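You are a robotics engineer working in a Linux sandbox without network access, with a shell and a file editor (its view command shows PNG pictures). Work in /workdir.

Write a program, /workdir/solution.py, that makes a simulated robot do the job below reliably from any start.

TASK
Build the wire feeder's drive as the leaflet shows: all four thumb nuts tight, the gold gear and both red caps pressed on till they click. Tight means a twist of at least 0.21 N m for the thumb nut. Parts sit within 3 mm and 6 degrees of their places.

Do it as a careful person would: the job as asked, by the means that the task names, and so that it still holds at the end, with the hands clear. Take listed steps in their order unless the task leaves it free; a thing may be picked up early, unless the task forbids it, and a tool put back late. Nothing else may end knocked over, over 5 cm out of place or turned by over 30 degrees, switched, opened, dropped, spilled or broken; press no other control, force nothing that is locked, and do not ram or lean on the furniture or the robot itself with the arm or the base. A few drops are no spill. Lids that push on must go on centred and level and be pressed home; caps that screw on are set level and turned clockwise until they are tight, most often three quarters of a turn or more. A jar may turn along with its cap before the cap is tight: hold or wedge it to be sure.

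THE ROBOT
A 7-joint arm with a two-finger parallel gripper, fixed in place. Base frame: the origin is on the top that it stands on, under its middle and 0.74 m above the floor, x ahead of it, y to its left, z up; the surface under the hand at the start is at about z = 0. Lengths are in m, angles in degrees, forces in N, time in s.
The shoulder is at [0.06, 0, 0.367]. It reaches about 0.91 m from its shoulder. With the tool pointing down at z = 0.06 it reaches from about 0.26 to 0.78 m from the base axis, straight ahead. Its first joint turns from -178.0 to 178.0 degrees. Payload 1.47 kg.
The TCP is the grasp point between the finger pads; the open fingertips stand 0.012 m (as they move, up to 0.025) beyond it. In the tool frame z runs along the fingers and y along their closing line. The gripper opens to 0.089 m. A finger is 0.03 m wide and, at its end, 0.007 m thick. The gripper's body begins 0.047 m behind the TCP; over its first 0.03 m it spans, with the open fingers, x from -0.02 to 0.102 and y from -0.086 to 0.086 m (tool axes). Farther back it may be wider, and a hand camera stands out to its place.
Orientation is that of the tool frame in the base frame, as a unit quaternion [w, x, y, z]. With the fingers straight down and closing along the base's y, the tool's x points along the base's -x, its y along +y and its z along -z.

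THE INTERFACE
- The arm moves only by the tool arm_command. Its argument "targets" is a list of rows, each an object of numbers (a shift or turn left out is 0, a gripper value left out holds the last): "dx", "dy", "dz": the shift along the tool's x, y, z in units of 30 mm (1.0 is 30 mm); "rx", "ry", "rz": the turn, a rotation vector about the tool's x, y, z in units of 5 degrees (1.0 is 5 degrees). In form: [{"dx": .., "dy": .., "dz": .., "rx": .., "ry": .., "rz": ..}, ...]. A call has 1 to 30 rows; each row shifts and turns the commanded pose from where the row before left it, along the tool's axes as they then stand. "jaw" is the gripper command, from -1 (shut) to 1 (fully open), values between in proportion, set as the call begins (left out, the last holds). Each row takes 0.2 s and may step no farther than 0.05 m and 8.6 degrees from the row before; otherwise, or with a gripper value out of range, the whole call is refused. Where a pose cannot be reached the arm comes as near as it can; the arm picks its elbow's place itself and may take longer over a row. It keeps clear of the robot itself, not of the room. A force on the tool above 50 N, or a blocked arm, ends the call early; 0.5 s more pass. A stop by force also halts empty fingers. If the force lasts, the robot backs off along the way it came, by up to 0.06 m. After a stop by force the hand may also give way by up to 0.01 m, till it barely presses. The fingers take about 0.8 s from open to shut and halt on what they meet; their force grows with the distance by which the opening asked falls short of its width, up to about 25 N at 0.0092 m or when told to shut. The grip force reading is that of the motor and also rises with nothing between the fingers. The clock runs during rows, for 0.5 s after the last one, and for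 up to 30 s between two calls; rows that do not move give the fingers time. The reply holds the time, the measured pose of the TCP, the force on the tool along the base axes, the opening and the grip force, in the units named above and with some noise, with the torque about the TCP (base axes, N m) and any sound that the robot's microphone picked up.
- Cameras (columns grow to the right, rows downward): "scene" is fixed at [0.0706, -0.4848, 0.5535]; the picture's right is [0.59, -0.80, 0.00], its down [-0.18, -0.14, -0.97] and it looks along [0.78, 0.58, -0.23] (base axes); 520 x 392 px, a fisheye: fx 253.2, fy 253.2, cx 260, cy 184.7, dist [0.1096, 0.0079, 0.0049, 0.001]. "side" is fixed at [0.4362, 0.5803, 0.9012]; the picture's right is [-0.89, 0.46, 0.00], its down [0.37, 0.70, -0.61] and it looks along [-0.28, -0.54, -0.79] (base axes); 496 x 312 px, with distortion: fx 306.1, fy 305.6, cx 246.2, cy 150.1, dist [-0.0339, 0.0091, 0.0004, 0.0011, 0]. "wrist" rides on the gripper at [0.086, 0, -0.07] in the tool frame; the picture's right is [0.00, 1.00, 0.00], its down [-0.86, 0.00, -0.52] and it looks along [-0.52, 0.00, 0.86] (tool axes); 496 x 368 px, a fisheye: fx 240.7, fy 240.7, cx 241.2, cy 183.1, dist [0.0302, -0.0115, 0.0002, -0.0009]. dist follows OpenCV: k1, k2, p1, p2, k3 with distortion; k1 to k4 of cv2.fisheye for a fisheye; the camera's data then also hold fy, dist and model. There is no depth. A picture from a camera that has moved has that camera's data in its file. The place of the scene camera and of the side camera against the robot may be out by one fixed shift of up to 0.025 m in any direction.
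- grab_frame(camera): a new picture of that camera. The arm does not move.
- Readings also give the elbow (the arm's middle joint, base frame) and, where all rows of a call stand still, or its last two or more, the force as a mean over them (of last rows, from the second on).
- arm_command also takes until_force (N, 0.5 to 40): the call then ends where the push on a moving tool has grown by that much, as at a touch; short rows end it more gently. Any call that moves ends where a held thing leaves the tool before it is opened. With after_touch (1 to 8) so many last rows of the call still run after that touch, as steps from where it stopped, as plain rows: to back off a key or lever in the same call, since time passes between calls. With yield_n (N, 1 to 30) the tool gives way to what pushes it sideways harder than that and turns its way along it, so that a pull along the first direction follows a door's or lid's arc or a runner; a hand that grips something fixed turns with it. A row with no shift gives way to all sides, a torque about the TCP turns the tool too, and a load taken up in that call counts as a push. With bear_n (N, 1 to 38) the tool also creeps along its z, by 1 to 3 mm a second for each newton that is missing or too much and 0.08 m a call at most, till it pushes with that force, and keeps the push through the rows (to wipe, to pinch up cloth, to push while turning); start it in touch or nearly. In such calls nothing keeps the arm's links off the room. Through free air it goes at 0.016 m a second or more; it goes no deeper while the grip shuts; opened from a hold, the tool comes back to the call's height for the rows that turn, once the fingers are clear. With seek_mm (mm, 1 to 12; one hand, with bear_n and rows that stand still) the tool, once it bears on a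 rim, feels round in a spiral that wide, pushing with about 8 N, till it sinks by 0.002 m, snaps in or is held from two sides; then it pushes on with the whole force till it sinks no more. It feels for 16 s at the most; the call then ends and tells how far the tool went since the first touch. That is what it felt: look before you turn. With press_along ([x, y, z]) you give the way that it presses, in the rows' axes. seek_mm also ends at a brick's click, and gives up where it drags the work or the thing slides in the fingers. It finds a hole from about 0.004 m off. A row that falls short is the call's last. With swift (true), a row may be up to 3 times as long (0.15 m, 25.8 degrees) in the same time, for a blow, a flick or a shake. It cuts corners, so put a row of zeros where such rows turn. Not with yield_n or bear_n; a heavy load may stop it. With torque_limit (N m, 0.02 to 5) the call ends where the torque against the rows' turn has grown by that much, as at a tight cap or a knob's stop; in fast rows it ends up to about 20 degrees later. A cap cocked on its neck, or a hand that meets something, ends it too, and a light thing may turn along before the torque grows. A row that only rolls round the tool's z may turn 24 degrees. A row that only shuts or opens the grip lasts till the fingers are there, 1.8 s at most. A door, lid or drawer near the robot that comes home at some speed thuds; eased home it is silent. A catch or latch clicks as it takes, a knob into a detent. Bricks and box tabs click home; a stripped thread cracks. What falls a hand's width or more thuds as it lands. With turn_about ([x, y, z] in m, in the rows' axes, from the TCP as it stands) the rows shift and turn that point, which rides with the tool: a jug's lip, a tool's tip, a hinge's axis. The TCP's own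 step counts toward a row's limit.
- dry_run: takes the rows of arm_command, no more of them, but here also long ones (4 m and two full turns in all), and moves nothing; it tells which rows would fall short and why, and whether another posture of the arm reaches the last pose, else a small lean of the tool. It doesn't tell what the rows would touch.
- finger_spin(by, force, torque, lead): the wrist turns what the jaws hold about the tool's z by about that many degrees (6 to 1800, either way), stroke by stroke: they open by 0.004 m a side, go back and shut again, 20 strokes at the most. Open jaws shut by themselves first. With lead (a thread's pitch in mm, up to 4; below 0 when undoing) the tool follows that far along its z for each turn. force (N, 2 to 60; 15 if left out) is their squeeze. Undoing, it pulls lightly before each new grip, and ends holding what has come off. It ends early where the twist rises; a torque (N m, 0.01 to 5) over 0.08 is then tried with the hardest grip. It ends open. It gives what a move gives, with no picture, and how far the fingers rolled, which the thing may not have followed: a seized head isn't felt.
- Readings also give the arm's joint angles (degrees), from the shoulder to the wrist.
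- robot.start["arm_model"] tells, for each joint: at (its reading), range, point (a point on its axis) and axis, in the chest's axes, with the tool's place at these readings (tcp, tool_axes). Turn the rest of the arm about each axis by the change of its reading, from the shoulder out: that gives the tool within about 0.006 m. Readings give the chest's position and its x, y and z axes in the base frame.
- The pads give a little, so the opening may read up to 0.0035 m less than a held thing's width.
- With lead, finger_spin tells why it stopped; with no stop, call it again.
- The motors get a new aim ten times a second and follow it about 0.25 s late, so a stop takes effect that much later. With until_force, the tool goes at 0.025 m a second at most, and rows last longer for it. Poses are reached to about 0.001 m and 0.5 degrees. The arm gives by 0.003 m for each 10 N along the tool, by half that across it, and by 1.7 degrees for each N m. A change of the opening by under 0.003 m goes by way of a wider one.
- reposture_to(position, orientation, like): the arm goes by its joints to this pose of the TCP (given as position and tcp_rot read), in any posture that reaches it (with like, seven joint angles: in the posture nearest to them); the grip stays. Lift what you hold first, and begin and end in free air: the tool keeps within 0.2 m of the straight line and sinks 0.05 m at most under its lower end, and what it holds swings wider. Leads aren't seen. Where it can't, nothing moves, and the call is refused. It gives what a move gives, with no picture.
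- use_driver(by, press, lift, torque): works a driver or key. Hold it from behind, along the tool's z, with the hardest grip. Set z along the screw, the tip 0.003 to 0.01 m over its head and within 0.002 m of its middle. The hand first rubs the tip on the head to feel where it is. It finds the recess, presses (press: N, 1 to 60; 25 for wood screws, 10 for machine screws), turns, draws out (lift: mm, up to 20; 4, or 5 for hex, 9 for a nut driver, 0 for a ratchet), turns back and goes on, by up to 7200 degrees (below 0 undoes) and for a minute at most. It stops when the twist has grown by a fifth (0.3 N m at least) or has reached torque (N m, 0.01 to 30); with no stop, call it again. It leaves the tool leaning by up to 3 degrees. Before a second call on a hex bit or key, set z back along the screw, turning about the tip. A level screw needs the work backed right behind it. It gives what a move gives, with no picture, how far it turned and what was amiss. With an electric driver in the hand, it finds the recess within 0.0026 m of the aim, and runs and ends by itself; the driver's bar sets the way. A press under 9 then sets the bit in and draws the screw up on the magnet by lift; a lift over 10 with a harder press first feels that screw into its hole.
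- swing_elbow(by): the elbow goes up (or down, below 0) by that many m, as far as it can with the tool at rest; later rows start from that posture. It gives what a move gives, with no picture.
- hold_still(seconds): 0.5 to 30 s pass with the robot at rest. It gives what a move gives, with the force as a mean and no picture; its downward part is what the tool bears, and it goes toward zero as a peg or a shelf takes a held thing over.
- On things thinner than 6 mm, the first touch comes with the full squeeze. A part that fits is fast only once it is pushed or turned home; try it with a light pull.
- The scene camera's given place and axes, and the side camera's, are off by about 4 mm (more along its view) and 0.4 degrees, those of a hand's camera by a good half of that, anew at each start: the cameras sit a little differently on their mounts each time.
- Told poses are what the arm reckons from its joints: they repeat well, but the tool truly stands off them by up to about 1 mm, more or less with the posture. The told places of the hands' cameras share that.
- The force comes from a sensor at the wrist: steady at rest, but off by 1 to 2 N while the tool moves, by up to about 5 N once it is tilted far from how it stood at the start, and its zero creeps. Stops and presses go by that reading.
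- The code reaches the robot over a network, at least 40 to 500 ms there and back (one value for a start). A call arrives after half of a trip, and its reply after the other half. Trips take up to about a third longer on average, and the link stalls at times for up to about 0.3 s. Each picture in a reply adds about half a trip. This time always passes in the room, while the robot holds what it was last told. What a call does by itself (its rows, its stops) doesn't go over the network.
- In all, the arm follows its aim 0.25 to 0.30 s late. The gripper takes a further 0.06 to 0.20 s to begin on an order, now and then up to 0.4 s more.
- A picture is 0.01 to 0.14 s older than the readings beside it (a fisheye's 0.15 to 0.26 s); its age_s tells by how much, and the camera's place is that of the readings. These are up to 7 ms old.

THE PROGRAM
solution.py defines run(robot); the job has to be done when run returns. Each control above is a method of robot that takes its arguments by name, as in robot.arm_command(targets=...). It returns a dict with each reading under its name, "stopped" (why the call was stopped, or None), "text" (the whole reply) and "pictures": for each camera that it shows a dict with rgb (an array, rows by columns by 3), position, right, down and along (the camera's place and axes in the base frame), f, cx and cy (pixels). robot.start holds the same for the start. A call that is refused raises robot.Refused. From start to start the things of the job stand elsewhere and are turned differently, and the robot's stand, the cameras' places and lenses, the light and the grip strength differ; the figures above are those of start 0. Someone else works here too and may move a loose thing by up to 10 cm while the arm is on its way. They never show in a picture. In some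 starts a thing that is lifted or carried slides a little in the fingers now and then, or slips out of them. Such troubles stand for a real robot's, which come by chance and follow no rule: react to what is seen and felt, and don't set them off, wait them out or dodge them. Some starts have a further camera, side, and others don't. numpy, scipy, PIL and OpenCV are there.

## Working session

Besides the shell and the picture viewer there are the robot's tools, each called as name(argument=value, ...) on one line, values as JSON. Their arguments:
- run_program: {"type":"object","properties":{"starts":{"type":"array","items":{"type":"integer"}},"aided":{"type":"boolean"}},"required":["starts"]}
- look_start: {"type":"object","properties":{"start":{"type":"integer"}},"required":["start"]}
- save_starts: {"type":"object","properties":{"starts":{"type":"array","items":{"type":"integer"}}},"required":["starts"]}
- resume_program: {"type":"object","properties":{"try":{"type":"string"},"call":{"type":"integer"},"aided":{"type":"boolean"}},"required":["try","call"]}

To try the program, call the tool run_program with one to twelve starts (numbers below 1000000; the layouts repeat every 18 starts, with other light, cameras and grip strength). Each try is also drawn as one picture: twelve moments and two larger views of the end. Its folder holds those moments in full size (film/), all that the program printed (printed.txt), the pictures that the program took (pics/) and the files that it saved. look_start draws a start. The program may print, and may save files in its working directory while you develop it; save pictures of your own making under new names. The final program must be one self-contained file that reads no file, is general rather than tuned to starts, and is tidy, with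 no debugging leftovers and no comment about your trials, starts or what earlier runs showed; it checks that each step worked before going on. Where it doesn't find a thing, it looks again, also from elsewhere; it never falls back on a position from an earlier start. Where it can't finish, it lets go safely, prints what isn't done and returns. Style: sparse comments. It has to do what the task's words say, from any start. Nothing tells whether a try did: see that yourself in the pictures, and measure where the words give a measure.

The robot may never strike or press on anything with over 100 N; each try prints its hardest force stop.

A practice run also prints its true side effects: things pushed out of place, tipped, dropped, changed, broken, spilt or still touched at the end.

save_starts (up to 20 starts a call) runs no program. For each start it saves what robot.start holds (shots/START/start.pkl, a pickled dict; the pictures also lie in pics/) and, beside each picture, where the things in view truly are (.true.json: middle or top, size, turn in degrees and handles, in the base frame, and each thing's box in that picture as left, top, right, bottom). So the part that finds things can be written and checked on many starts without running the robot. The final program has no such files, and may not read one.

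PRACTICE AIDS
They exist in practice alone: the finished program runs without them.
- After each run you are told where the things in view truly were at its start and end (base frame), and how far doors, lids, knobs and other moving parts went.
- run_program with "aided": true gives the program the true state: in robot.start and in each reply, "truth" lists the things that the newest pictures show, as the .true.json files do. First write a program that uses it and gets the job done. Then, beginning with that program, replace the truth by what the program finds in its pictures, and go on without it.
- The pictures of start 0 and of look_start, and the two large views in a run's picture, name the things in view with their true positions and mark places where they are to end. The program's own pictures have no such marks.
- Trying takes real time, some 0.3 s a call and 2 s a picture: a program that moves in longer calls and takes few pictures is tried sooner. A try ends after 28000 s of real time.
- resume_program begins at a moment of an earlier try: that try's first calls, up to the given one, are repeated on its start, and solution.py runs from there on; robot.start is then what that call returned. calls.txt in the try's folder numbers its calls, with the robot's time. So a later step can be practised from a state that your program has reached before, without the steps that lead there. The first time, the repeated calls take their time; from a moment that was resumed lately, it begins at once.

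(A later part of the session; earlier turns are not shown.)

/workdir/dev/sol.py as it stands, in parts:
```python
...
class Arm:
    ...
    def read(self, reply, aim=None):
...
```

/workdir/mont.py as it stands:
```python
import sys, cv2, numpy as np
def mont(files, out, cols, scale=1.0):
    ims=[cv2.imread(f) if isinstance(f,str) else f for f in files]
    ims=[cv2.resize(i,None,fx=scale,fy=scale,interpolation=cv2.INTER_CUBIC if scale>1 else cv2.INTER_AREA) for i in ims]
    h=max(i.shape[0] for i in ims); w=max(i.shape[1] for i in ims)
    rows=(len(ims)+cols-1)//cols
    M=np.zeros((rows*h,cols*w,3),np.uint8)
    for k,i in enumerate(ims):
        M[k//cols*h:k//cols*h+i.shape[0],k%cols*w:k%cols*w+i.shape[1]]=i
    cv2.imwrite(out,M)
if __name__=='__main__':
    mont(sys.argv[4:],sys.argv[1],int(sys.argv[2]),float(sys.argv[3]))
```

```bash
cd /workdir && cat src/d_view.py src/e_scene.py src/f_find.py src/h_grip.py
```

```text
# ---------------------------------------------------------------- pictures

def blur(image, sigma):
    return cv2.GaussianBlur(image.astype(np.float32), (0, 0), sigma)


def disc(size):
    return cv2.getStructuringElement(cv2.MORPH_ELLIPSE, (2 * int(round(size)) + 1,) * 2)


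def sample(image, pixels):
    pixels = np.asarray(pixels, np.float32)
    if pixels.ndim == 2:
        return cv2.remap(image, pixels[None], None, cv2.INTER_LINEAR)[0]
    return cv2.remap(image, pixels, None, cv2.INTER_LINEAR)


class View:
    """A picture of the wrist camera; mount corrects the camera's told pose."""

    def __init__(self, picture, tool, gap, mount):
        self.rgb = np.asarray(picture["rgb"])
        self.focal = np.array([picture["f"], picture.get("fy", picture["f"])])
        self.centre = np.array([picture["cx"], picture["cy"]])
        self.distortion = np.r_[np.asarray(picture["dist"])[3::-1], 1]
        left, _, right = np.linalg.svd(np.array([picture["right"], picture["down"], picture["along"]]).T)
        self.told = shift(*1000 * np.asarray(picture["position"]))
        self.told[:3, :3] = left @ right
        self.tool, self.mount = tool, mount
        self.hand = gripper(gap).at(tool)
        self.smooth = blur(self.rgb, 0.7)
        self.log = np.log(self.smooth + 10)
        red, green, blue = np.moveaxis(self.log, 2, 0)
        self.tint = np.dstack([red - blue, green - (red + blue) / 2, (red + green + blue) / 3])
        self.pixels = np.dstack(np.meshgrid(np.arange(self.rgb.shape[1]), np.arange(self.rgb.shape[0])))
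        self.lit = (norm((self.pixels - self.centre) / self.focal) < 0.98).astype(np.float32)

    @property
    def pose(self):
        return self.told @ self.mount

    @property
    def eye(self):
        return self.pose[:3, 3]

    def lens(self, points):
        off_axis = np.hypot(points[..., 0], points[..., 1]) + 1e-9
        angle = np.arctan2(off_axis, points[..., 2])
        bent = angle * np.polyval(self.distortion, np.minimum(angle, 1.5) ** 2)
        return points[..., :2] * (bent / off_axis)[..., None] * self.focal + self.centre

    def project(self, points):
        return self.lens(apply(inv(self.pose), points))

    def rays(self, pixels):
        flat = (pixels - self.centre) / self.focal
        angle = bent = norm(flat)[..., None] + 1e-9
        for _ in range(4):
            angle = bent / np.polyval(self.distortion, angle ** 2)
        return np.concatenate([flat * np.sin(angle) / bent, np.cos(angle)], -1) @ self.pose[:3, :3].T

    def unblocked(self, shape):
        """A mask of the pixels that see past the hand and the shape."""
        coarse = self.pixels[::3, ::3] + 1
        far = self.eye + 3000 * self.rays(coarse).reshape(-1, 3)
        hidden = (self.hand + shape).hides(self.eye, far).reshape(coarse.shape[:2])
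        hidden = np.kron(hidden, np.ones((3, 3), np.uint8))[:self.lit.shape[0], :self.lit.shape[1]]
        return self.lit * (cv2.dilate(hidden, disc(1)) == 0)

    def outline(self, shape, pose, screen, spacing=4.0):
        """The shape's edges, in its own frame, that this picture shows past the screen."""
        eye = apply(inv(pose), self.eye)
        step = 2 ** round(np.log2(spacing * norm(eye) / self.focal[0]))
        edges = shape.edges(step, eye)
        edges = edges[~shape.core.hides(eye, edges[:, :3])]
        points = apply(pose, edges[:, :3])
        return edges[(sample(self.lit, self.project(points)) > 0.99) & ~(self.hand + screen).hides(self.eye, points)]

    def trace(self, edges, to_camera, reach):
        """Looks across each edge for the picture's own: its pixel, normal and a weight."""
        pixels = self.lens(apply(to_camera, edges[:, :3]))
        along = self.lens(apply(to_camera, edges[:, :3] + 0.1 * edges[:, 3:])) - pixels
        along /= norm(along)[:, None] + 1e-9
        normals = along[:, ::-1] * [-1, 1]
        offsets = np.arange(-reach - 1, reach + 1.1, 0.5)
        line = pixels[:, None] + normals[:, None] * offsets[:, None]
        profile = sum(sample(self.smooth, line + k * along[:, None]) for k in (-1, 0, 1)) / 3
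        slope = norm(profile[:, 2:] - profile[:, :-2]) / (profile.mean((1, 2))[:, None] + 25)
        before, here, after = slope[:, :-2], slope[:, 1:-1], slope[:, 2:]
        peaks = here * (here >= before) * (here >= after)
        best = np.arange(len(peaks)), (peaks * np.exp(-(offsets[2:-2] / reach) ** 2)).argmax(1)
        fine = 0.25 * (before - after)[best] / np.minimum((before - 2 * here + after)[best], -1e-6)
        found = pixels + normals * (offsets[2:-2][best[1]] + np.clip(fine, -0.25, 0.25))[:, None]
        return found, normals, ramp(peaks[best], 0.025, 0.09)


def fit(views, shape, model, spread, reaches, screen=Shape()):
    """Fits a shape's edges. model(x, view) is its pose in the view's camera; x is near zero, within spread.

    Returns x and the share of the edges that the pictures confirm.
    """
    spread = np.asarray(spread, float)
    x, support = np.zeros(len(spread)), 0.0
    for reach in reaches:
        traces = []
        for view in views:
            edges = view.outline(shape, view.pose @ model(x, view), screen)
            if len(edges):
                traces.append((view, edges[:, :3], *view.trace(edges, model(x, view), reach)))
        if sum(len(t[1]) for t in traces) < 10:
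            return x, 0.0

        def misfit(values):
            return np.concatenate([((view.lens(apply(model(values, view), points)) - found) * normals).sum(1)
                                   for view, points, found, normals, _ in traces])

        strength, error = np.concatenate([t[4] for t in traces]), misfit(x)
        slopes = np.array([misfit(x + 0.01 * unit) - error for unit in np.eye(len(x))]).T / 0.01
        for scale in (reach, reach / 2, reach / 4, reach / 4):
            weighted = slopes.T * strength / (1 + (error / scale) ** 2)
            change = -np.linalg.solve(weighted @ slopes + np.diag(spread ** -2), weighted @ error + x / spread ** 2)
            x, error = x + change, error + slopes @ change
        support = np.mean(strength * ramp(np.abs(error), 1.5, 0.5))
    return x, support


def fit_flat(views, shape, pose, reaches, screen=Shape(), spread=(10, 10, 10)):
    """Fits a shape that may slide and turn on a level surface."""
    def slid(x):
        return shift(*pose[:2, 3] + x[:2]) @ turn(z=x[2]) @ shift(*-pose[:2, 3]) @ pose

    x, support = fit(views, shape, lambda x, view: inv(view.pose) @ slid(x), spread, reaches, screen)
    return slid(x), support


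class Grid:
    """A square, level grid of points."""

    def __init__(self, centre, half, cell):
        self.cell, self.count = cell, int(half / cell)
        self.corner = np.asarray(centre[:2]) - self.count * cell
        steps = np.arange(2 * self.count + 1) * cell
        x, y = np.meshgrid(self.corner[0] + steps, self.corner[1] + steps)
        self.height = centre[2]
        self.points = np.dstack([x, y, np.full(x.shape, self.height)])

    def cells(self, points, eye):
        """Where the points appear on the grid from the eye, as column and row."""
        flat = eye[:2] + (points[:, :2] - eye[:2]) * (eye[2] - self.height) / (eye[2] - points[:, 2:])
        return (flat - self.corner) / self.cell

    def blend(self, views, layers, masks):
        """The mean of the views' layers on the grid, favouring steep views, and its weight."""
        total = weights = 0
        for view, layer, mask in zip(views, layers, masks):
            pixels = view.project(self.points)
            weight = (sample(mask, pixels) > 0.99) * ((view.eye[2] - self.height) / norm(self.points - view.eye)) ** 6
            total, weights = total + (sample(layer, pixels).T * weight.T).T, weights + weight
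        return (total.T / (weights.T + 1e-6)).T.astype(np.float32), weights


# ---------------------------------------------------------------- the bench

def bench_tint(views):
    """The bench is the bluest large surface in reach."""
    tints = np.vstack([view.tint[view.unblocked(STAND) > 0][::20] for view in views])
    tint = np.median(tints[tints[:, 0] < np.percentile(tints[:, 0], 20)], 0)
    for _ in range(5):
        tint = tints[(np.abs(tints - tint) < [0.08, 0.03, 0.6]).all(1)].mean(0)
    return tint


def against_bench(view, tint, mask):
    """Each pixel's tint less that of the bench round it."""
    small, usable = view.tint[::4, ::4], mask[::4, ::4]
    ground = tint
    for tolerance in ([0.09, 0.03, 0.7], [0.06, 0.02, 0.4], [0.05, 0.02, 0.3]):
        weight = usable * (np.abs(small - ground) < tolerance).all(2)
        ground = (blur(small * weight[..., None], 7) + 0.002 * tint) / (blur(weight, 7) + 0.002)[..., None]
    return view.tint - cv2.resize(ground.astype(np.float32), view.tint.shape[1::-1])


def unlike_bench(difference):
    warm, green, light = np.moveaxis(difference, 2, 0)
    return np.maximum.reduce([ramp(warm - 1.5 * np.minimum(green, 0), 0.05, 0.14), ramp(np.abs(green), 0.04, 0.1),
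                              ramp(-warm, 0.15, 0.3), ramp(light, 0.2, 0.4)])


def best_match(grid, layer, patches):
    """The pose on the grid at which weighted rectangles (x0, x1, y0, y1, weight) gather the most of the layer."""
    around = Grid((0, 0, 0), 1.3 * np.abs(np.array(patches)[:, :4]).max(), grid.cell).points
    best = -np.inf, None
    for yaw in range(0, 360, 4):
        x, y, _ = np.moveaxis(apply(turn(z=-yaw), around), 2, 0)
        areas = [((x > x0) & (x < x1) & (y > y0) & (y < y1), weight) for x0, x1, y0, y1, weight in patches]
        kernel = sum(area * weight / area.sum() for area, weight in areas)
        _, score, _, (column, row) = cv2.minMaxLoc(cv2.filter2D(layer, -1, kernel, borderType=cv2.BORDER_CONSTANT))
        if score > best[0]:
            best = score, shift(*grid.points[row, column]) @ turn(z=yaw)
    return best


class Bench:
    """The bench and what stays put on it: the plate, the leaflet, the wall behind it and other tall things."""

    def __init__(self, views):
        self.tint = bench_tint(views)
        masks = [view.unblocked(STAND.grown(5)) for view in views]
        differences = [against_bench(view, self.tint, mask) for view, mask in zip(views, masks)]
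        unlike = [unlike_bench(difference) for difference in differences]
        grid = self.grid = Grid((*SHOULDER[:2], 0), 1100, 5)
        covered, weight = grid.blend(views, unlike, masks)
        bare = cv2.morphologyEx(np.uint8((covered < 0.7) & (weight > 0)), cv2.MORPH_OPEN, disc(4))
        _, labels, stats, _ = cv2.connectedComponentsWithStats(bare)
        hull = cv2.convexHull(cv2.findNonZero(np.uint8(labels == 1 + stats[1:, cv2.CC_STAT_AREA].argmax())))
        top = cv2.fillConvexPoly(np.zeros_like(bare), hull, 1)
        self.margins = grid.cell * cv2.distanceTransform(top, cv2.DIST_L2, 3)
        self.spots = grid.points[::4, ::4][grid.cell * cv2.distanceTransform(bare * top, cv2.DIST_L2, 3)[::4, ::4] > 35]

        raised = Grid((*SHOULDER[:2], PLATE_HEIGHT), 1100, 5)
        bright, _ = raised.blend(views, [np.clip(d[..., 2], -0.4, 0.25) for d in differences], masks)
        _, plate = best_match(raised, np.where(top, bright, 0.15), [
            (-105, 105, -72, 62, 1), (-125, -105, -72, 62, -0.25), (105, 125, -72, 62, -0.25),
            (-105, 105, -92, -72, -0.25), (-105, 105, 62, 82, -0.25), (-18, 18, 65, 120, -0.1)])
        self.plate, self.plate_support = fit_flat(views, PLATE, plate, (6, 4, 3, 2), STAND)

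        covered, _ = grid.blend(views, unlike, [view.unblocked(STAND + self.housing.grown(5)) for view in views])
        _, leaflet = best_match(grid, np.where(top, covered, 0.5), [
            (-212, 212, 0, 50, 1), (-212, 212, -30, 0, -0.6), (-290, -230, -10, 30, -0.2), (230, 290, -10, 30, -0.2)])
        self.leaflet, self.leaflet_support = fit_flat(views, LEAFLET, leaflet, (20, 12, 8, 5, 3), STAND, (40, 40, 10))

        centre, size, angle = cv2.minAreaRect(np.float32(grid.points[top > 0, :2]))
        wall = max((shift(*centre) @ turn(z=angle + 90 * k) @ shift(size[k % 2] / 2) for k in range(4)),
                   key=lambda rim: rim[:3, 0] @ self.leaflet[:3, 1])
        self.tall = (LEAFLET + LEAFLET_PROP).at(self.leaflet) + box(10, 300, -999, 999, 0, 999).at(wall)
        covered, _ = grid.blend(views, unlike, [view.unblocked(self.fixed.grown(12)) for view in views])
        depth = grid.cell * cv2.distanceTransform(np.uint8((covered > 0.85) & (self.margins > 15)), cv2.DIST_L2, 5)
        while depth.max() > 45:
            point, size = grid.points[np.unravel_index(depth.argmax(), depth.shape)], depth.max()
            self.tall += rod(size + 14, 0, 60, *point[:2]) + rod(size, 60, 160, *point[:2])
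            depth[norm(grid.points - point) + depth < size + 25] = 0

    @property
    def housing(self):
        return (HOUSING + STUDS).at(self.plate)

    @property
    def fixed(self):
        return STAND + self.housing + self.tall

    def margin(self, points):
        """How far the points lie inside the bench's edge."""
        return sample(self.margins, (np.asarray(points)[..., :2] - self.grid.corner) / self.grid.cell)


# ---------------------------------------------------------------- finding parts

PLAUSIBLE, SURE = 0.36, 0.58


class Sight:
    """A view sorted into the colours of the parts."""

    def __init__(self, view, tint, screen):
        self.view, self.screen = view, screen
        self.mask = view.unblocked(screen)
        difference = against_bench(view, tint, self.mask)
        warm, green, self.light = np.moveaxis(difference, 2, 0).copy()
        self.unlike = unlike_bench(difference)
        self.contrast = np.exp(self.light / 2)[..., None] * np.dstack([warm, 2 * green, 1 - np.exp(-self.light / 2)])
        self.layers = {"yellow": ramp(green, 0.03, 0.09) * ramp(warm - green, 0.2, 0.32),
                       "green": ramp(green, 0.06, 0.18) * ramp(warm - green, 0.15, 0.05),
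                       "red": ramp(-green, 0.1, 0.22) * ramp(warm, 0.3, 0.5),
                       "blue": ramp(-warm, 0.15, 0.35)}
        coloured = cv2.dilate(np.maximum.reduce(list(self.layers.values())), disc(1))
        grey = np.maximum(self.unlike, ramp(-self.light, 0.7, 1.1)) * (1 - coloured)
        self.layers["black"] = grey * ramp(self.light, 0.2, 0.05)
        metal, creamy = grey * (0.4 + 0.6 * ramp(self.light, -0.4, -0.1)), ramp(blur(green, 1.5), -0.014, 0.002)
        self.layers["steel"] = metal * (1 - 0.4 * creamy)
        self.layers["white"] = metal * (0.6 + 0.4 * creamy)

    def pixel_size(self, point):
        return norm(point - self.view.eye) / self.view.focal[0]

    def seen(self, points):
        return sample(self.mask, self.view.project(points)).mean()

    def worth(self, point):
        steepness = self.view.eye[2] / norm(point - self.view.eye)
        return self.seen(Grid(point, 25, 5).points) ** 3 * steepness / self.pixel_size(point)


class Patch:
    """A sight round a point, laid flat, on which poses are rated at many shifts at once."""

    def __init__(self, sight, grid, colour):
        self.eye, self.grid = sight.view.eye, grid
        pixels = sight.view.project(grid.points)
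        mask = sample(sight.mask, pixels)
        own = sample(sight.layers[colour], pixels)
        self.inside = mask * (2 * own - 1)
        self.outside = mask * (1 - own - np.maximum(own, sample(sight.unlike, pixels)))
        self.mask, self.light, self.contrast = mask, sample(sight.light, pixels), sample(sight.contrast, pixels)
        self.softness = np.hypot(1.1 * sight.pixel_size(grid.points[grid.count, grid.count]) / grid.cell, 0.5)
        down, right = np.gradient(blur(sample(sight.view.log, pixels), 0.8), axis=(0, 1))
        slopes = np.array([norm(right * np.sin(a) - down * np.cos(a)) for a in np.arange(8) * np.pi / 8])
        slopes = np.maximum(slopes - 0.5 * np.roll(slopes, 4, 0), 0)
        self.edges = (mask * slopes / (slopes + 0.06) + 0.3 * (1 - mask)).astype(np.float32)

    def rate(self, shape, pose, reach):
        """How well the colour and the edges agree, for each shift of up to reach cells."""
        def gather(image, *index):
            windows = np.lib.stride_tricks.sliding_window_view(image, (2 * reach + 1,) * 2, (-2, -1))
            rows, columns = (np.clip(i - reach, 0, windows.shape[-3] - 1) for i in index[-2:])
            return windows[(*index[:-2], rows, columns)].sum(0) / max(len(rows), 1)

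        def spread_over(area):
            rows, columns = np.nonzero(area)
            chosen = (np.arange(min(120, len(rows))) * 0.618034 % 1 * len(rows)).astype(int)
            return rows[chosen], columns[chosen]

        eye = apply(inv(pose), self.eye)
        body, hole = np.zeros((2, *self.inside.shape), np.uint8)
        for (own, half, _), corners in zip(shape.solids, shape.corners):
            hull = cv2.convexHull(np.int32(16 * self.grid.cells(apply(pose, corners), self.eye)))
            is_hole = half[2] == 0 and not shape.core.hides(eye, [own[:3, 3]])[0]
            cv2.fillConvexPoly(hole if is_hole else body, hull, 1, shift=4)
        inside = spread_over(cv2.erode(body, disc(1)) > hole)
        ring = spread_over(cv2.dilate(body, disc(1 + 4 / self.grid.cell)) > body)
        colour = gather(self.inside, *inside) + gather(self.outside, *ring)
        if hole.any():
            colour -= 0.5 * ramp(gather(self.light, *inside) - gather(self.light, *spread_over(hole)), 0.1, -0.1)

        edges = shape.edges(4, eye)
        edges = edges[~shape.core.hides(eye, edges[:, :3])]
        cells = self.grid.cells(apply(pose, edges[:, :3]), self.eye)
        along = self.grid.cells(apply(pose, edges[:, :3] + edges[:, 3:]), self.eye) - cells
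        bins = np.rint(atan(along[:, 1], along[:, 0]) / 22.5).astype(int) % 8
        return colour / 2, gather(self.edges, bins, *np.rint(cells.T[::-1]).astype(int))

    def explain(self, kind, pose):
        """The share of the contrast in and round its silhouette that the part accounts for."""
        cells = self.grid.cells(apply(pose, kind.corners), self.eye)[:, ::-1]
        window = tuple(slice(max(0, int(low) - 6), max(9, int(high) + 8)) for low, high in zip(cells.min(0), cells.max(0)))
        points = self.grid.points[window]
        layers = kind.shape.at(pose).paint(self.eye, points.reshape(-1, 3)).reshape(-1, *points.shape[:2])
        layers[-1] *= kind is ARM
        used = cv2.dilate(layers[0], disc(6 / self.grid.cell)) * self.mask[window] > 0.99
        if used.sum() < 40:
            return 0.0
        shadow = blur(layers[0], 4 / self.grid.cell) * (1 - layers[0])
        mix = np.array([blur(layer, self.softness)[used] for layer in (*layers, shadow, 1 - layers[0])]).T
        seen = blur(self.contrast[window], 0.5)[used]
        rest = seen - mix @ np.linalg.solve(mix.T @ mix + 0.5 * np.eye(len(mix.T)), mix.T @ seen)
        return 1 - np.sqrt((rest.var(0).sum() + 3e-4) / (seen.var(0).sum() + 3e-4))


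def identify(sights, point, kinds, fallen=(), known=(), floor=0.0):
    """The part, of those kinds, that best explains the pictures near a point."""
    sights = sorted(sights, key=lambda sight: -sight.worth(point))[:3]
    sights = [sight for sight in sights if sight.worth(point) >= 0.4 * sights[0].worth(point)]
    pixel = sights[0].pixel_size(point)
    grid = Grid(point, 85, np.clip(0.7 * pixel, 1.2, 2))
    reach = int(20 / grid.cell)
    patches = {colour: [Patch(sight, grid, colour) for sight in sights] for colour in {kind.colour for kind in kinds}}

    def rating(kind, pose, cells):
        return np.mean([patch.rate(kind.shape, pose, cells) for patch in patches[kind.colour]], 0)

    def belief(guess):
        return (guess.score - 0.04 * pixel * (lean(guess.pose) > 10)
                + max((thing.lead for thing in known if thing.matches(guess)), default=0))

    guesses = []
    for kind in kinds:
        for rest in ((0, 0, 0), *(kind.tipped if kind in fallen else ())):
            best = {}
            for yaw in range(0, 360 if any(rest) and rest != ON_HEAD else kind.period or 1, 6 if kind is ARM else 12):
                pose = shift(*point[:2], floor) @ turn(z=yaw) @ kind.resting(turn(*rest))
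                _, score, _, cell = cv2.minMaxLoc(rating(kind, pose, reach).sum(0))
                if score > best.get(yaw // 90, Thing(kind, pose, -9)).score:
                    best[yaw // 90] = Thing(kind, shift(*(np.array(cell) - reach) * grid.cell) @ pose, score)
            guesses += best.values()
    guesses.sort(key=lambda guess: 0.2 * (lean(guess.pose) > 10) - guess.score)
    guesses = [guess for guess in guesses[:12] if guess.score > guesses[0].score - 0.35]
    screen = sights[0].screen.near(point, 150)
    for guess in guesses:
        guess.pose, _ = fit_flat([s.view for s in sights], guess.kind.shape, guess.pose, (3, 2, 2), screen)
        explained = np.mean([patch.explain(guess.kind, guess.pose) for patch in patches[guess.kind.colour]])
        guess.score = rating(guess.kind, guess.pose, 0).ravel() @ (0.27, 0.2) + 0.53 * explained
    best = max(guesses, key=belief)
    rival = max((belief(guess) for guess in guesses if not best.matches(guess)), default=0)
    return replace(best, lead=min(belief(best) - rival, 0.1) / max(1, pixel) ** 2)


def find_parts(sights, bench, centre, reach, fallen=(), known=()):
    """The parts on the bench within reach of the centre."""
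    grid = Grid((*centre[:2], 14), reach + 40, 4)
    colours = list(sights[0].layers)
    layers, _ = grid.blend([s.view for s in sights], [np.dstack(list(s.layers.values())) for s in sights],
                           [s.mask for s in sights])
    wanted = (bench.margin(grid.points) > 12) & (norm(grid.points[..., :2] - centre[:2]) < reach)
    seeds = []
    for family in (["red"], ["green"], ["blue"], ["yellow"], ["black", "steel", "white"]):
        strength = blur(layers[..., [colours.index(colour) for colour in family]].max(2), 2)
        peaks = wanted & (strength > 0.3) & (strength >= cv2.dilate(strength, disc(4)))
        seeds += [(family, point) for point in grid.points[peaks][np.argsort(-strength[peaks])[:40]]]
    found = []
    for family, point in seeds:
        eye = max(sights, key=lambda sight: sight.worth(point)).view.eye
        if union(thing.shape for thing in found if thing.score > SURE).grown(2).hides(eye, [2 * point - eye])[0]:
            continue
        thing = identify(sights, point, [kind for kind in KINDS if kind.colour in family], fallen, known)
        rivals = [other for other in found if other.shape.distance([thing.middle])[0] < 4]
        if (thing.score > max([PLAUSIBLE] + [other.score for other in rivals])
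                and max(sight.seen(thing.rim) for sight in sights) > 0.6):
            found = [other for other in found if other not in rivals] + [thing]
    return found


def find_load(sight, load):
    """How far a held part sits from where it should, across the fingers and along them."""
    view, kind = sight.view, load.kind
    patch = Patch(sight, Grid(apply(view.tool, load.middle), 85, 1.0), kind.colour)

    def fitted(start, spread):
        def slid(x):
            return view.tool @ shift(x[0], 0, start + x[1]) @ load.pose

        x, support = fit([view], kind.shape, lambda x, _: inv(view.pose) @ slid(x), spread, (4, 2, 2))
        return np.sum(patch.rate(kind.shape, slid(x), 0)) + support, x[0], start + x[1]

    slides = [fitted(start, (0.7, 2)) for start in (-6, 4, 8, 12, 16)]
    return max([fitted(0, (2, 0.3))] + [(score - 0.15, x, z) for score, x, z in slides if abs(z) > 3])[1:]


def hole_height(views, pose):
    """How far over its foot the middle guide shows its wire hole, a faint warm dot."""
    side = np.sign(apply(inv(pose), views[0].eye)[0])
    y, z = np.meshgrid(np.arange(-5, 5.1, 0.25), np.arange(3, 36.6, 0.25))
    points = apply(pose, np.dstack([np.full(y.shape, 10 * side), y, z]))
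    face = sum(sample(np.float32(view.rgb @ (1, 0, -0.5)), view.project(points)) for view in views)
    dots = (blur(face, 3) - blur(face, 7)) * (np.abs(y) < 1.3) * (np.abs(np.abs(z - z.mean()) - 10) < 2.5)
    return z.flat[dots.argmax()]


# ---------------------------------------------------------------- grips

APPROACH = 50
NARROW, RELEASE, WIDE = 4, 6, 12    # how much wider than a part the fingers stand


@dataclass
class Grip:
    tool: np.ndarray            # the tool's pose as it shuts
    held: np.ndarray            # the part's pose in the tool
    width: float
    cost: float
    seat: np.ndarray = None     # the part's pose on the plate; None if it has to be set down and gripped anew
    opening: float = 0.0

    def __lt__(self, other):
        return self.cost < other.cost

    @property
    def before(self):
        return self.tool @ shift(z=-APPROACH)


def spun(thing):
    return [thing.pose @ turn(z=angle) for angle in range(0, 360, thing.kind.period or 10)]


def holds(kind):
    """The part's poses in the tool with which it can be fitted."""
    return [inv(shift(kind.offset, 0, kind.tips + tip(kind.width)) @ turn(z=flip) @ DOWN)
            for flip in ((0, 180) if kind.offset or kind.period == 360 else (0,))]


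def fitting_grips(thing, seats):
    if lean(thing.pose) < 10:
        for seat, pose in product(seats, spun(thing)):
            yield Grip(pose @ inv(seat.held), seat.held, seat.width, seat.cost, seat.seat)


def landing(kind, held):
    """What it costs to set a held part down, upright or else on its side, and the tool's tilt for that."""
    tilts = np.arange(-62, 41, 2)
    x, y, z = -np.outer(held[0, :3], np.sin(np.radians(tilts))) - np.outer(held[2, :3], np.cos(np.radians(tilts)))
    off_upright = atan(np.hypot(x, y), z)
    off_side = atan(np.hypot(x, z), np.abs(y)) if kind.period else off_upright - 90
    costs = np.minimum((3 * off_upright / kind.width) ** 2, 24 + (3 * off_side / kind.width) ** 2) + tilts ** 2 / 500
    return costs.min(), tilts[costs.argmin()]


def pinches(thing):
    """The level lines along which a part can be pinched: their frame, the width, points of touch, what sticks out."""
    for solid in thing.shape.solids:
        own, half, is_rod = solid
        rest = Shape(other for other in thing.shape.solids if other is not solid).edges(2)[:, :3]
        for way in [turn(z=angle) for angle in range(0, 360, 18 if is_rod else 90)] + [turn(x=90), turn(x=-90)]:
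            x, y, z = (own @ way)[:3, 1]
            size = np.abs(half @ way[:3, :3])
            if is_rod:
                size = half * (0, 1, 1) if way[2, 2] > 0.5 else size * (0.7, 1, 0.7)
            if half.min() >= 5 and abs(z) < 0.15:
                face = size * np.array(list(product(np.linspace(-1, 1, 13), [0], np.linspace(-1, 1, 13))))
                yield tool_pose(own[:3, 3], atan(y, x) + 90), 2 * size[1], apply(own @ way, face), rest


def regrips(thing):
    """Grips for bringing a part into the open or standing it up."""
    corners = thing.corners

    def grounded(tips, width):
        lowest = apply(tips, list(product((-15, 15), (-width / 2 - 13, width / 2 + 13), [0])))[:, 2].min()
        return tips @ shift(z=max(0, corners[:, 2].min() + 1.5 - lowest) / tips[2, 2])

    for (level, width, face, rest), tilt in product(pinches(thing), (-60, -50, -30, -15, 0, 15, 30, 40)):
        centred, options = level @ turn(y=-tilt) @ shift(z=9), []
        cost, later = landing(thing.kind, inv(centred) @ thing.pose)
        up = tool_pose((0, 0, 0), 0, later)[2, :3]
        for aside in range(-20, 21, 4):
            local = inv(grounded(centred @ shift(aside), width))
            touch, snag = apply(local, face), apply(local, rest)
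            touch = touch[(np.abs(touch[:, 0]) < 12.5) & (touch[:, 2] < -1.5)]
            snag = (np.abs(snag[:, 0]) < 17) & (np.abs(snag[:, 1]) > width / 2 + 0.5) & (snag[:, 2] < 1.5)
            if len(touch) and (span := norm(np.ptp(touch, axis=0))) > 4 and not snag.any():
                drop = max(0, (apply(local, corners) @ up).min() + 15 * abs(up[0]))
                options.append((40 / span + drop / 3 + (touch[:, 0].mean() / 7) ** 2, aside))
        for (flaw, aside), roll in product(sorted(options)[:1 if tilt else 5], (0, -8, 8, -16, 16)):
            tips = grounded(centred @ shift(aside) @ turn(x=roll), width)
            if -apply(inv(tips), face)[:, 2].min() > abs(roll) * width / 45:
                yield Grip(tips @ shift(z=-tip(width)), inv(tips @ turn(x=-roll) @ shift(z=-tip(width))) @ thing.pose,
                           width, cost + flaw + tilt ** 2 / 500 + abs(roll) / 2.5 + ((width - 25) / 15) ** 2)
```

```bash
cd /workdir && cat build.sh dev/trace.py dev/o.sh dev/n.sh; cat dev/tl.py; cat dev/mock.py | head -120; cat /tmp/p.py
```

```text
#!/bin/sh
# ./build.sh [final | extra-dev-file]
cd /workdir && cat src/[a-z]_*.py > dev/sol.py
if [ "$1" = final ]; then cp dev/sol.py solution.py; else cat dev/sol.py dev/trace.py $1 > solution.py; fi


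# ======== dev tracing (not part of the final program)
import pickle, time, traceback
_F = None
_VIEWS = []
_T = [0.0]
np.set_printoptions(suppress=True, precision=1, linewidth=220)
def say(*a):
    print('%6.1f' % _T[0], *a, file=_F, flush=True)
def _fmt(t):
    return '%s %s yaw %.0f lean %.0f sc %.2f+%.2f' % (t.kind.name, t.middle.round(1), heading(t.pose), lean(t.pose), t.score, t.lead)
class Proxy:
    def __init__(s, r):
        s._r = r; s.start = r.start; s.Refused = r.Refused; s.n = 0
    def __getattr__(s, name):
        def call(**kw):
            s.n += 1
            try:
                o = getattr(s._r, name)(**kw)
            except s._r.Refused as e:
                say('REFUSED', name, e, {k: v for k, v in kw.items() if k != 'targets'}); raise
            if name == 'grab_frame':
                s.truth = o.get('truth'); say('#%d pic %d' % (s.n, len(_VIEWS))); s.pic = o['pictures']['wrist']; return o
            _T[0] = o['time_s']
            if name == 'hold_still': return o
            a = {k: (round(v, 2) if isinstance(v, float) else v) for k, v in kw.items() if k not in ('targets', 'position', 'orientation', 'like')}
            rows = kw.get('targets', [])
            say('#%d' % s.n, name[:3], len(rows), 'rz%.0f' % (5 * sum(r['rz'] for r in rows)), a or '', (1000 * np.array(o['position'])), 'F', o['force'], 'Tz', o['wrist_torque'][2], 'gap %.1f/%s' % (1000 * o['finger_gap'], o['gripper_force']),
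                np.array(o['joint angles']).round().astype(int).tolist(), (o['stopped'] or '')[11:60], o.get('heard') or '', 'SHORT' if 'out of reach' in o['text'] else '')
            return o
        return call
def _wrap(owner, name, after):
    f = getattr(owner, name) if not isinstance(owner, dict) else owner[name]
    def g(*a, **k):
        t = time.process_time(); r = f(*a, **k); after(r, a, time.process_time() - t); return r
    owner.__setitem__(name, g) if isinstance(owner, dict) else setattr(owner, name, g)
_run = run
def run(robot):
    global _F
    _F = open('out.txt', 'w'); robot = Proxy(robot); job = Job(robot); t0 = time.time()
    _wrap(Arm, 'look', lambda r, a, t: _VIEWS.append(dict(pic=robot.pic, tool=r.tool, gap=a[0].gap, truth=robot.truth, call=robot.n, built=len(job.built), load=a[0].load and (a[0].load.kind.name, a[0].load.pose.copy()))))
    _wrap(globals(), 'find_parts', lambda r, a, t: say('found %.1fs' % t, *['\n         ' + _fmt(x) for x in r]))
    _wrap(globals(), 'find_load', lambda r, a, t: say('load', np.round(r, 1)))
    _wrap(Job, 'calibrate', lambda r, a, t: say('plate', a[1].plate[:3, 3], round(heading(a[1].plate), 2), 'mount', a[0].arm.mount[:3, 3], rotvec(a[0].arm.mount).round(2).tolist()))
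    _wrap(Job, 'best_grip', lambda r, a, t: say('grip %.1fs' % t, _fmt(a[1]), r and (unpolar(r.tool).round().tolist(), round(float(r.cost), 1), 'slanted' if r.seat is None else '')))
    _wrap(Job, 'seats', lambda r, a, t: say('===== step', len(job.built), a[1].kind.name, '%.1fs' % t, [(unpolar(g.tool)[:4].round().tolist(), round(float(g.cost), 1)) for g in r]))
    _wrap(Job, 'line_up', lambda r, a, t: say('goal', r[:3, 3], 'plate shift', (r @ job.arm.load.pose - a[1])[:3, 3].round(2).tolist()))
    _wrap(Job, 'lower', lambda r, a, t: say('touch at %.1f' % r))
    _wrap(Job, 'insert', lambda r, a, t: say('seated', (job.arm.pose - a[1])[:3, 3]))
    _wrap(Job, 'snap', lambda r, a, t: say('seated', (job.arm.pose - a[1])[:3, 3]))
    _wrap(Trouble, '__init__', lambda r, a, t: say('TROUBLE', a[1]))
    try:
        DEV(job) if 'DEV' in globals() else job.build()
        if job.built and robot.start.get('truth') is not None:
            m = job.bench.plate[:3, 3]; job.arm.go(polar(azimuth(m), max(radius(m), NEAR), 190), OPEN); job.arm.look()
            T = robot.truth; E = []
            for b in job.built:
                t = min(T, key=lambda t: norm(1000 * np.array(t['centre']) - b.middle) + 99 * (t['name'] != b.kind.name.replace('red', 'roll')))
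                e = norm(1000 * np.array(t['centre']) - b.middle)
                y = wrap((t['yaw'] + 180 * (b.kind is OUTLET) - heading(b.pose)) * 360 / b.kind.period) * b.kind.period / 360 if b.kind.period else 0
                if b.kind is NUT and e > 20: continue
                E.append(e)
                if e > 2.5 or abs(y) > 4 or t.get('tilt', 0) % (180 if b.kind in (GROOVED_ROLL, PRESSURE_ROLL) else 360) > 3: print('OFF', b.kind.name, (1000 * np.array(t['centre']) - b.middle), round(y), t.get('tilt'))
            print('max err %.1f' % max(E))
    except Exception:
        say(traceback.format_exc()); print(traceback.format_exc()[-600:])
    finally:
        pickle.dump(dict(views=_VIEWS, mount=job.arm.mount, plate=job.bench and job.bench.plate), open('log.pkl', 'wb'))
        print('sim %.0f s, real %.0f s, %d calls' % (_T[0], time.time() - t0, robot.n))
#!/bin/sh
# o.sh run from to : compact log
grep -v REFUSED runs/$1/out.txt | awk -v a=$2 -v b=$3 '/^ *[0-9]+\.[0-9] /{t=$1} t>=a && t<=b' | grep -v "^         \| found \| pic " | sed 's/F \[\([^]]*\)\] Tz [-0-9.]* /F[\1] /; s/the force on the tool changed by as much a/touch/; s/  */ /g; s/, /,/g' | cut -c1-190
#!/bin/sh
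# n.sh run pattern before after [nth]: log round the nth match
n=$(grep -v "^         \| found \| pic \|REFUSED" runs/$1/out.txt | grep -n "$2" | sed -n "${5:-1}p" | cut -d: -f1)
grep -v "^         \| found \| pic \|REFUSED" runs/$1/out.txt | sed -n "$((n-$3)),$((n+$4))p" | sed "s/the force on the tool changed by as much a/touch/; s/  */ /g; s/, /,/g; s/'jaw': /j/; s/'torque_limit': /T/; s/ arm / /" | cut -c1-175
import sys; sys.path[:0]=['/workdir/dev','/workdir']
from sol import *
import pickle,glob,time
from mont import mont
np.set_printoptions(suppress=True,precision=2,linewidth=200)
def toview(l,mount=np.eye(4)):
    T=shift(*1000*l['p']); T[:3,:3]=l['R']
    v=View(l['pic'],T,l.get('gap',88.8),mount); v.truth=l['o'].get('truth',[]); v.tag=l['tag']; return v
def survey(s):
    return [toview(l) for l in pickle.load(open(glob.glob(f'/workdir/runs/00[67]_start{s}/log.pkl')[0],'rb'))]
def draw(view,items,scale=2,screen=Shape()):
    im=cv2.resize(np.ascontiguousarray(view.rgb[...,::-1]),None,fx=scale,fy=scale,interpolation=cv2.INTER_CUBIC)
    for shape,pose,col in items:
        E=view.outline(shape,pose,screen,2.5) if pose is not None else shape.edges(2,view.eye)
        for u,v in view.project(apply(pose if pose is not None else np.eye(4),E[:,:3])):
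            u,v=int((u+.5)*scale),int((v+.5)*scale)
            if 0<=u<im.shape[1] and 0<=v<im.shape[0]: im[v,u]=col; im[v,max(u-1,0)]=col
    return im
NAME={k.name:k for k in KINDS}; NAME['roll cap']=CAP
def truething(t):
    k=NAME[t['name']]; R=turn(z=t['yaw']+(180 if k is OUTLET else 0))
    return Thing(k,shift(*np.array(t['centre'][:2])*1000,t['foot_top_z'][0]*1000)@k.resting(R))
def alltruth(s):
    import json
    T=[]
    for v in survey(s): T+=v.truth
    for g in glob.glob(f'/workdir/shots/{s}/pics/*.true.json'):
        j=json.load(open(g)); T+=j if isinstance(j,list) else j['things']
    out=[]
    for t in T:
        t=truething(t)
        if all(norm(t.middle-o.middle)>10 for o in out): out.append(t)
    return out
def yawof(t): return atan(t.pose[1,0],t.pose[0,0])
def compare(F,T,centre=None,reach=1e9):
    msg=[];E=[];S=[]
    for t in T:
        if centre is not None and norm(t.middle[:2]-centre[:2])>reach: continue
        f=min(F,key=lambda f:norm(f.middle-t.middle),default=None)
        if f is None or norm(f.middle-t.middle)>20: msg.append(f'MISS {t.kind.name} {t.middle[:2].round()}'); continue
        E.append(norm(f.middle-t.middle)); S.append(f.score)
        if f.kind.name!=t.kind.name: msg.append(f'{t.kind.name}->{f.kind.name} {f.score:.2f}')
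        elif t.kind.period:
            e=wrap((yawof(f)-yawof(t))*360/t.kind.period)*t.kind.period/360
            if abs(e)>8: msg.append(f'yaw {t.kind.name} {e:.0f} {f.score:.2f}')
    ex=[f'{f.kind.name} {f.score:.2f}' for f in F if min(norm(f.middle-t.middle) for t in T)>20]
    return 'n=%d/%d err max %.1f score min %.2f med %.2f'%(len(F),len(T),max(E,default=0),min(S,default=0),np.median(S or [0])),msg,'extra',ex
def loadrun(run):
    L=pickle.load(open(glob.glob(f'/workdir/runs/{run}/log.pkl')[0],'rb')); V=[]
    for l in L['views']:
        v=View(l['pic'],l['tool'],l['gap'],L['mount']); v.truth=l['truth'] or []; v.l=l; V.append(v)
    return L,V
def crop(im,view,point,half=40,out=240,scale=1):
    u,v=view.project(np.array([point],float))[0]*scale; h=half*scale*view.focal[0]/norm(view.eye-point)
    M=np.array([[out/2/h,0,out/2-u*out/2/h],[0,out/2/h,out/2-v*out/2/h]]); 
    if im.ndim==2: im=np.dstack([np.uint8(255*np.clip(im,0,1))]*3)
    return cv2.warpAffine(im,M,(out,out),flags=cv2.INTER_CUBIC)
from tl import *
import sol,traceback
from multiprocessing import Pool
np.set_printoptions(precision=0)
B=pickle.load(open('dev/bench.pkl','rb'))
class Robot:
    class Refused(Exception): pass
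    def __init__(s):
        s.aim=polar(0,400,300); s.q=track([0,-5,0,115,0,70,0],[s.aim])[-1]; s.gap=88.8; s.t=0; s.w=0; s.rep=0; s.start=s.reply()
    def reply(s):
        x,y,z,w=Rotation.from_matrix(s.aim[:3,:3]).as_quat()
        return {'position':s.aim[:3,3]/1000,'tcp_rot':[w,x,y,z],'joint angles':s.q,'finger_gap':s.gap/1000,'wrist_torque':[0,0,0],'force':[0,0,0],'stopped':None,'text':''}
    def arm_command(s,targets,jaw=None,**k):
        assert 1<=len(targets)<=30
        if jaw is not None: s.gap=max((jaw+1)*44.4,s.w)
        for r in targets:
            d=np.array([r['dx'],r['dy'],r['dz']])*30; a=np.array([r['rx'],r['ry'],r['rz']])*5
            assert norm(d)<50 and norm(a)<(8.6 if d.any() or a[:2].any() else 24),r
            s.aim=s.aim@shift(*d)@turn(*a); L=sol.LIMITS; sol.LIMITS=L+[-7,5]; p=track(s.q,[s.aim]); sol.LIMITS=L; s.t+=0.2
            if p is None: raise Exception(f'cannot follow {unpolar(s.aim)} {s.q}')
            s.q=p[-1]
        s.t+=0.7; return s.reply()
    def reposture_to(s,position,orientation,like):
        P=np.array([chain(q)[0][:3,3] for q in np.linspace(s.q,like,15)])
        sink=min(P[0,2],P[-1,2])-P[:,2].min(); dev=norm(P-np.linspace(P[0],P[-1],15)).max()
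        if sink>36 or dev>190: s.log.append(f'   reposture sink {sink:.0f} dev {dev:.0f} {s.q} {np.array(like)}')
        s.q=np.array(like); s.aim=chain(s.q)[0]; s.t+=4; s.rep+=1; return s.reply()
def one(n):
    cv2.setNumThreads(1)
    r=Robot(); job=Job(r); arm=job.arm; b=job.bench=B[n][0]; log=r.log=[]
    T=alltruth(n); job.loose=T+[t for t in (Thing(NAME[a],p,s) for a,p,s in B[n][1]) if t.score>.5 and min(norm(t.middle-o.middle) for o in T)>25]
    arm.obstacles=STAND+b.tall; arm.ground=box(-999,999,-999,999,-99,40)+box(-115,115,-82,126,-99,45).at(b.plate)
    job.look=lambda c,reach:[t for t in job.loose if norm(t.middle-c)<reach]
    bg=job.best_grip
    def best_grip(t,seats):
        g=bg(t,seats); r.w=g.width if g else 0
        if not g or g.seat is None: log.append(f'   {t.kind.name} r={radius(t.middle):.0f} {t.middle} '+(f'slanted {unpolar(g.tool)}' if g else 'NO GRIP'))
        return g
    job.best_grip=best_grip; go=arm.go
    def go2(goal,gap=None,then=()):
        if time.process_time()-t0>40: raise Exception("cpu")
        try: go(goal,gap,then)
        except Trouble: pickle.dump((arm.aim,arm.joints,arm.gap,arm.load and (arm.load.kind.name,arm.load.pose),goal,then),open(f"/tmp/fail{n}.pkl","wb")); log.append(f'   go {unpolar(arm.aim)} {arm.joints} -> {unpolar(goal)} load {arm.load and arm.load.kind.name} room {room([arm.aim],arm.gap,arm.obstacles,arm.load):.0f} {room([goal],max(gap or 0,arm.gap),arm.obstacles,arm.load):.0f}'); raise
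    arm.go=go2
    def line_up(seat):
        goal=seat@inv(arm.load.pose); arm.go(shift(z=arm.load.kind.travel+HOVER)@goal,then=[goal]); 
        if 0: log.append(f'{arm.load.kind.name} {unpolar(goal)[:4]} {arm.joints} room {room([goal],arm.width+7,job.standing):.1f} yaw {heading(inv(b.plate)@goal):.0f} t={r.t:.0f}')
        return goal
    lg=job.let_go
    def let_go(d):
        if arm.pose[2,3]<70 and job.leads:
            P=arm.pose@arm.load.pose; k=arm.load.kind; job.loose.append(Thing(k,shift(*apply(P,k.middle)[:2])@k.resting(turn(*rotvec(P))),1,.1))
        lg(d)
    job.let_go=let_go
    job.line_up=line_up; job.insert=job.snap=lambda g:arm.move(g) or True; S=[]
    def screw(g): arm.move(g); S.append(arm.roll_room(1)-arm.roll_room(-1)); arm.roll(arm.roll_room(1),0); arm.roll(-90,0); return True
    job.screw=screw; sol.print=lambda *a:log.append('   '+' '.join(a)); t0=time.process_time()
    try:
        for kind,place in STEPS:
            if not any(t.kind is kind for t in job.loose): log.append('   (none known) '+kind.name); job.built.append(Thing(kind,b.plate@place)); continue
            if not job.persist(lambda _:job.install(Thing(kind,b.plate@place)),3): log.append('   FAILED '+kind.name); job.built.append(Thing(kind,b.plate@place)); arm.load=None
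    except Exception: log.append(traceback.format_exc()[-100:])
    return '\n'.join([f'layout {n} sim {r.t:.0f} cpu {time.process_time()-t0:.0f} repostures {r.rep} strokes {S}']+list(dict.fromkeys(log)))
with Pool(2) as p:
    for o in p.imap(one,[int(a) for a in sys.argv[1:]] or range(18)): print(o,flush=True)
import re
def sub(f,a,b,n=1):
    s=open('src/'+f).read(); assert s.count(a)>=1,(f,a); assert n==0 or s.count(a)==n,(f,a,s.count(a)); open('src/'+f,'w').write(s.replace(a,b))
```

```bash
cd /workdir && grep -n "REFUSED" runs/029_start11/out.txt | head -3 | cut -c1-400; n=$(grep -n "REFUSED" runs/029_start11/out.txt | head -1 | cut -d: -f1); sed -n "$((n-14)),$((n+2))p" runs/029_start11/out.txt | grep -v "^         " | sed 's/  */ /g' | cut -c1-170; grep -c REFUSED runs/028*/out.txt; cat runs/028*/printed.txt | sort | uniq -c | sort -rn | head -30
```

```text
71:  92.2 REFUSED reposture_to it found no way there; nothing moved {'position': [0.4493105258891744, 0.29695584597393165, 0.20754303029482396], 'orientation': [-0.021313801718804124, 0.659652982195716, 0.68476192744735, 0.30903845659590623], 'like': [83.83912669861259, 29.12963208126404, -68.38732204686453, 136.74530591663893, -79.26626986736375, -40.82831068191392, 25.33918360848412]}
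81: 103.8 REFUSED reposture_to it found no way there; nothing moved {'position': [0.4408349656501457, 0.2551859709438331, 0.20558392409109708], 'orientation': [-0.04447884102860789, 0.9393298511621408, 0.2447795332054571, 0.23614411603971966], 'like': [62.089066666666675, 0.6424436465082244, -33.66586666666667, 150.3341393236345, -40.28593333333335, 1.786082686646779, 39.28793333333334]}
124: 137.1 REFUSED reposture_to it found no way there; nothing moved {'position': [0.4526719393433628, 0.301159171507323, 0.20805931535178954], 'orientation': [-0.028504079154164353, 0.662196232079982, 0.6786477352080643, 0.3164188982782365], 'like': [81.61026003194593, 28.59650884127778, -65.9255887135312, 136.53451377086802, -77.60293653403042, -40.79504401524726, 24.286946338262915]}
 71.5 grip 0.0s outlet guide [425.4 240.7 19.8] yaw -130 lean 0 sc 0.72+0.09 ([34.0, 443.0, 47.0, -164.0, 0.0, 0.0], -7.8, '')
 75.4 #45 arm 14 rz94 {'jaw': -0.41} [428.8 244.8 96.8] F [0.0, -0.5, -0.1] Tz 0.0 gap 26.0/0.1 [-83, -44, 118, 130, 61, 45, 122] 
 76.5 #47 pic 13
 76.5 found 0.1s 
 76.5 grip 0.0s outlet guide [424.8 240.5 19.8] yaw -135 lean 0 sc 0.78+0.10 ([34.0, 443.0, 47.0, -169.0, 0.0, 0.0], -7.8, '')
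 77.6 #48 arm 1 rz5 {'jaw': -0.41} [429.9 245. 97.1] F [0.4, -0.1, 0.0] Tz -0.01 gap 26.0/0.0 [-83, -44, 118, 129, 61, 45, 127] 
 80.2 #49 arm 6 rz-0 {'until_force': 5} [429. 245.1 47.6] F [0.0, -0.3, 0.2] Tz 0.0 gap 26.0/0.0 [-89, -50, 126, 127, 69, 42, 123] 
 81.4 #50 arm 1 rz0 {'jaw': -1.0} [428.9 245.1 47.6] F [-0.2, -0.2, 0.0] Tz 0.0 gap 14.0/27.7 [-89, -50, 126, 127, 69, 42, 123] 
 88.1 #51 arm 30 rz-205 [286.2 186.8 200.4] F [0.0, 0.1, -0.9] Tz -0.01 gap 14.0/28.6 [1, -29, 42, 161, 27, 45, -51] 
 89.1 #52 arm 2 rz-15 [275.8 181.3 205.5] F [0.3, -0.4, -1.1] Tz -0.01 gap 14.0/27.7 [6, -31, 37, 163, 26, 46, -64] 
 90.6 #53 rep 0 rz0 [276.1 181.7 205. ] F [0.0, 0.0, -1.1] Tz -0.01 gap 14.0/28.1 [40, -26, 0, 164, 0, 42, -45] 
 92.2 #54 rep 0 rz0 [446.2 254.2 205.1] F [-0.1, -0.1, -1.3] Tz 0.01 gap 14.0/28.0 [53, 1, -25, 150, -39, 0, -11] 
 92.2 REFUSED reposture_to it found no way there; nothing moved {'position': [0.4493105258891744, 0.29695584597393165, 0.20754303029482396], 'orientation': [-0.0213138017
 93.6 #56 rep 0 rz0 [469. 293.4 207.5] F [0.2, 0.1, -1.3] Tz 0.01 gap 14.0/27.7 [74, 19, -54, 141, -66, -27, 13] 
 95.2 #57 rep 0 rz0 [400.9 273.7 206. ] F [0.5, -0.2, -0.8] Tz 0.03 gap 14.0/27.7 [92, 39, -81, 133, -97, -54, 40] 
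runs/028_start102/out.txt:0
runs/028_start104/out.txt:5
runs/028_start105/out.txt:3
runs/028_start107/out.txt:7
runs/028_start90/out.txt:13
runs/028_start93/out.txt:0
runs/028_start94/out.txt:9
runs/028_start95/out.txt:2
runs/028_start96/out.txt:0
runs/028_start97/out.txt:4
runs/028_start98/out.txt:6
runs/028_start99/out.txt:1
     11 Trying again: the thumb nut didn't go home.
     11 Trying again: the pressure arm isn't where it was.
     10 Trying again: the outlet guide's place is out of reach.
      9 Trying again: no middle guide was found.
      6 The drive is built.
      2 max err 1.9
      2 max err 1.1
      2 Trying again: the thumb nut slid in the fingers.
      2 Trying again: the pressure arm slipped out of the fingers.
      2 Not home: thumb nut.
      1 sim 962 s, real 1056 s, 475 calls
      1 sim 927 s, real 1015 s, 454 calls
      1 sim 926 s, real 906 s, 503 calls
      1 sim 898 s, real 1007 s, 417 calls
      1 sim 880 s, real 957 s, 408 calls
      1 sim 864 s, real 942 s, 378 calls
      1 sim 863 s, real 941 s, 431 calls
      1 sim 67 s, real 73 s, 42 calls
      1 sim 1212 s, real 1180 s, 866 calls
      1 sim 1142 s, real 1146 s, 488 calls
      1 sim 1115 s, real 1182 s, 596 calls
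      1 sim 1066 s, real 1276 s, 490 calls
      1 max err 7.6
      1 max err 2.0
      1 max err 1.7
      1 max err 1.5
      1 max err 1.4
      1 max err 1.3
      1 max err 0.8
      1 Trying again: the thumb nut slipped out of the fingers.
```

```bash
cd /workdir && cat > dev/sw.py <<'E'
from tl import *
import re
np.set_printoptions(precision=0)
for run in sorted(glob.glob('runs/02[789]_*')):
    Q=[np.array(eval(m)) for m in re.findall(r'gap \S+ (\[[-0-9, ]+\])',open(run+'/out.txt').read())]
    Q=np.array([q for q in Q if q[5]>0 and abs(q[4])<80])
    sw=np.degrees(np.arcsin(np.sin(np.radians(Q[:,1]))*np.sin(np.radians(Q[:,2]))))
    print(run[5:],len(Q),'q3',np.percentile(abs(Q[:,2]),[50,90,100]),'swivel',np.percentile(abs(sw),[50,90,100]))
E
OPENBLAS_NUM_THREADS=1 python3 dev/sw.py
```

```text
027_start17 48 q3 [29. 52. 68.] swivel [ 9. 27. 36.]
028_start102 247 q3 [22. 53. 85.] swivel [ 5. 24. 49.]
028_start104 74 q3 [16. 41. 69.] swivel [ 1.  9. 35.]
028_start105 282 q3 [12. 40. 66.] swivel [ 4. 15. 47.]
028_start107 95 q3 [14. 32. 68.] swivel [ 1. 11. 28.]
028_start90 75 q3 [10. 31. 36.] swivel [ 2.  9. 19.]
028_start93 18 q3 [20. 46. 59.] swivel [ 7. 17. 25.]
028_start94 178 q3 [ 24.  88. 154.] swivel [ 4. 16. 33.]
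028_start95 232 q3 [20. 36. 64.] swivel [ 9. 18. 37.]
028_start96 256 q3 [12. 40. 73.] swivel [ 3. 14. 25.]
028_start97 153 q3 [18. 42. 67.] swivel [ 4. 14. 28.]
028_start98 54 q3 [12. 31. 60.] swivel [ 3. 12. 38.]
028_start99 287 q3 [18. 39. 60.] swivel [ 6. 12. 42.]
029_start1 56 q3 [14. 40. 46.] swivel [ 3. 23. 40.]
029_start104 41 q3 [12. 31. 51.] swivel [ 3. 13. 35.]
029_start11 145 q3 [ 12.  48. 126.] swivel [ 5. 21. 39.]
029_start12 142 q3 [ 8. 32. 58.] swivel [ 2. 14. 37.]
029_start13 112 q3 [14. 34. 59.] swivel [ 3. 15. 33.]
029_start2 82 q3 [13. 33. 54.] swivel [ 3. 11. 22.]
029_start4 90 q3 [10. 34. 60.] swivel [ 1. 13. 42.]
029_start6 116 q3 [14. 28. 43.] swivel [ 5. 14. 29.]
```

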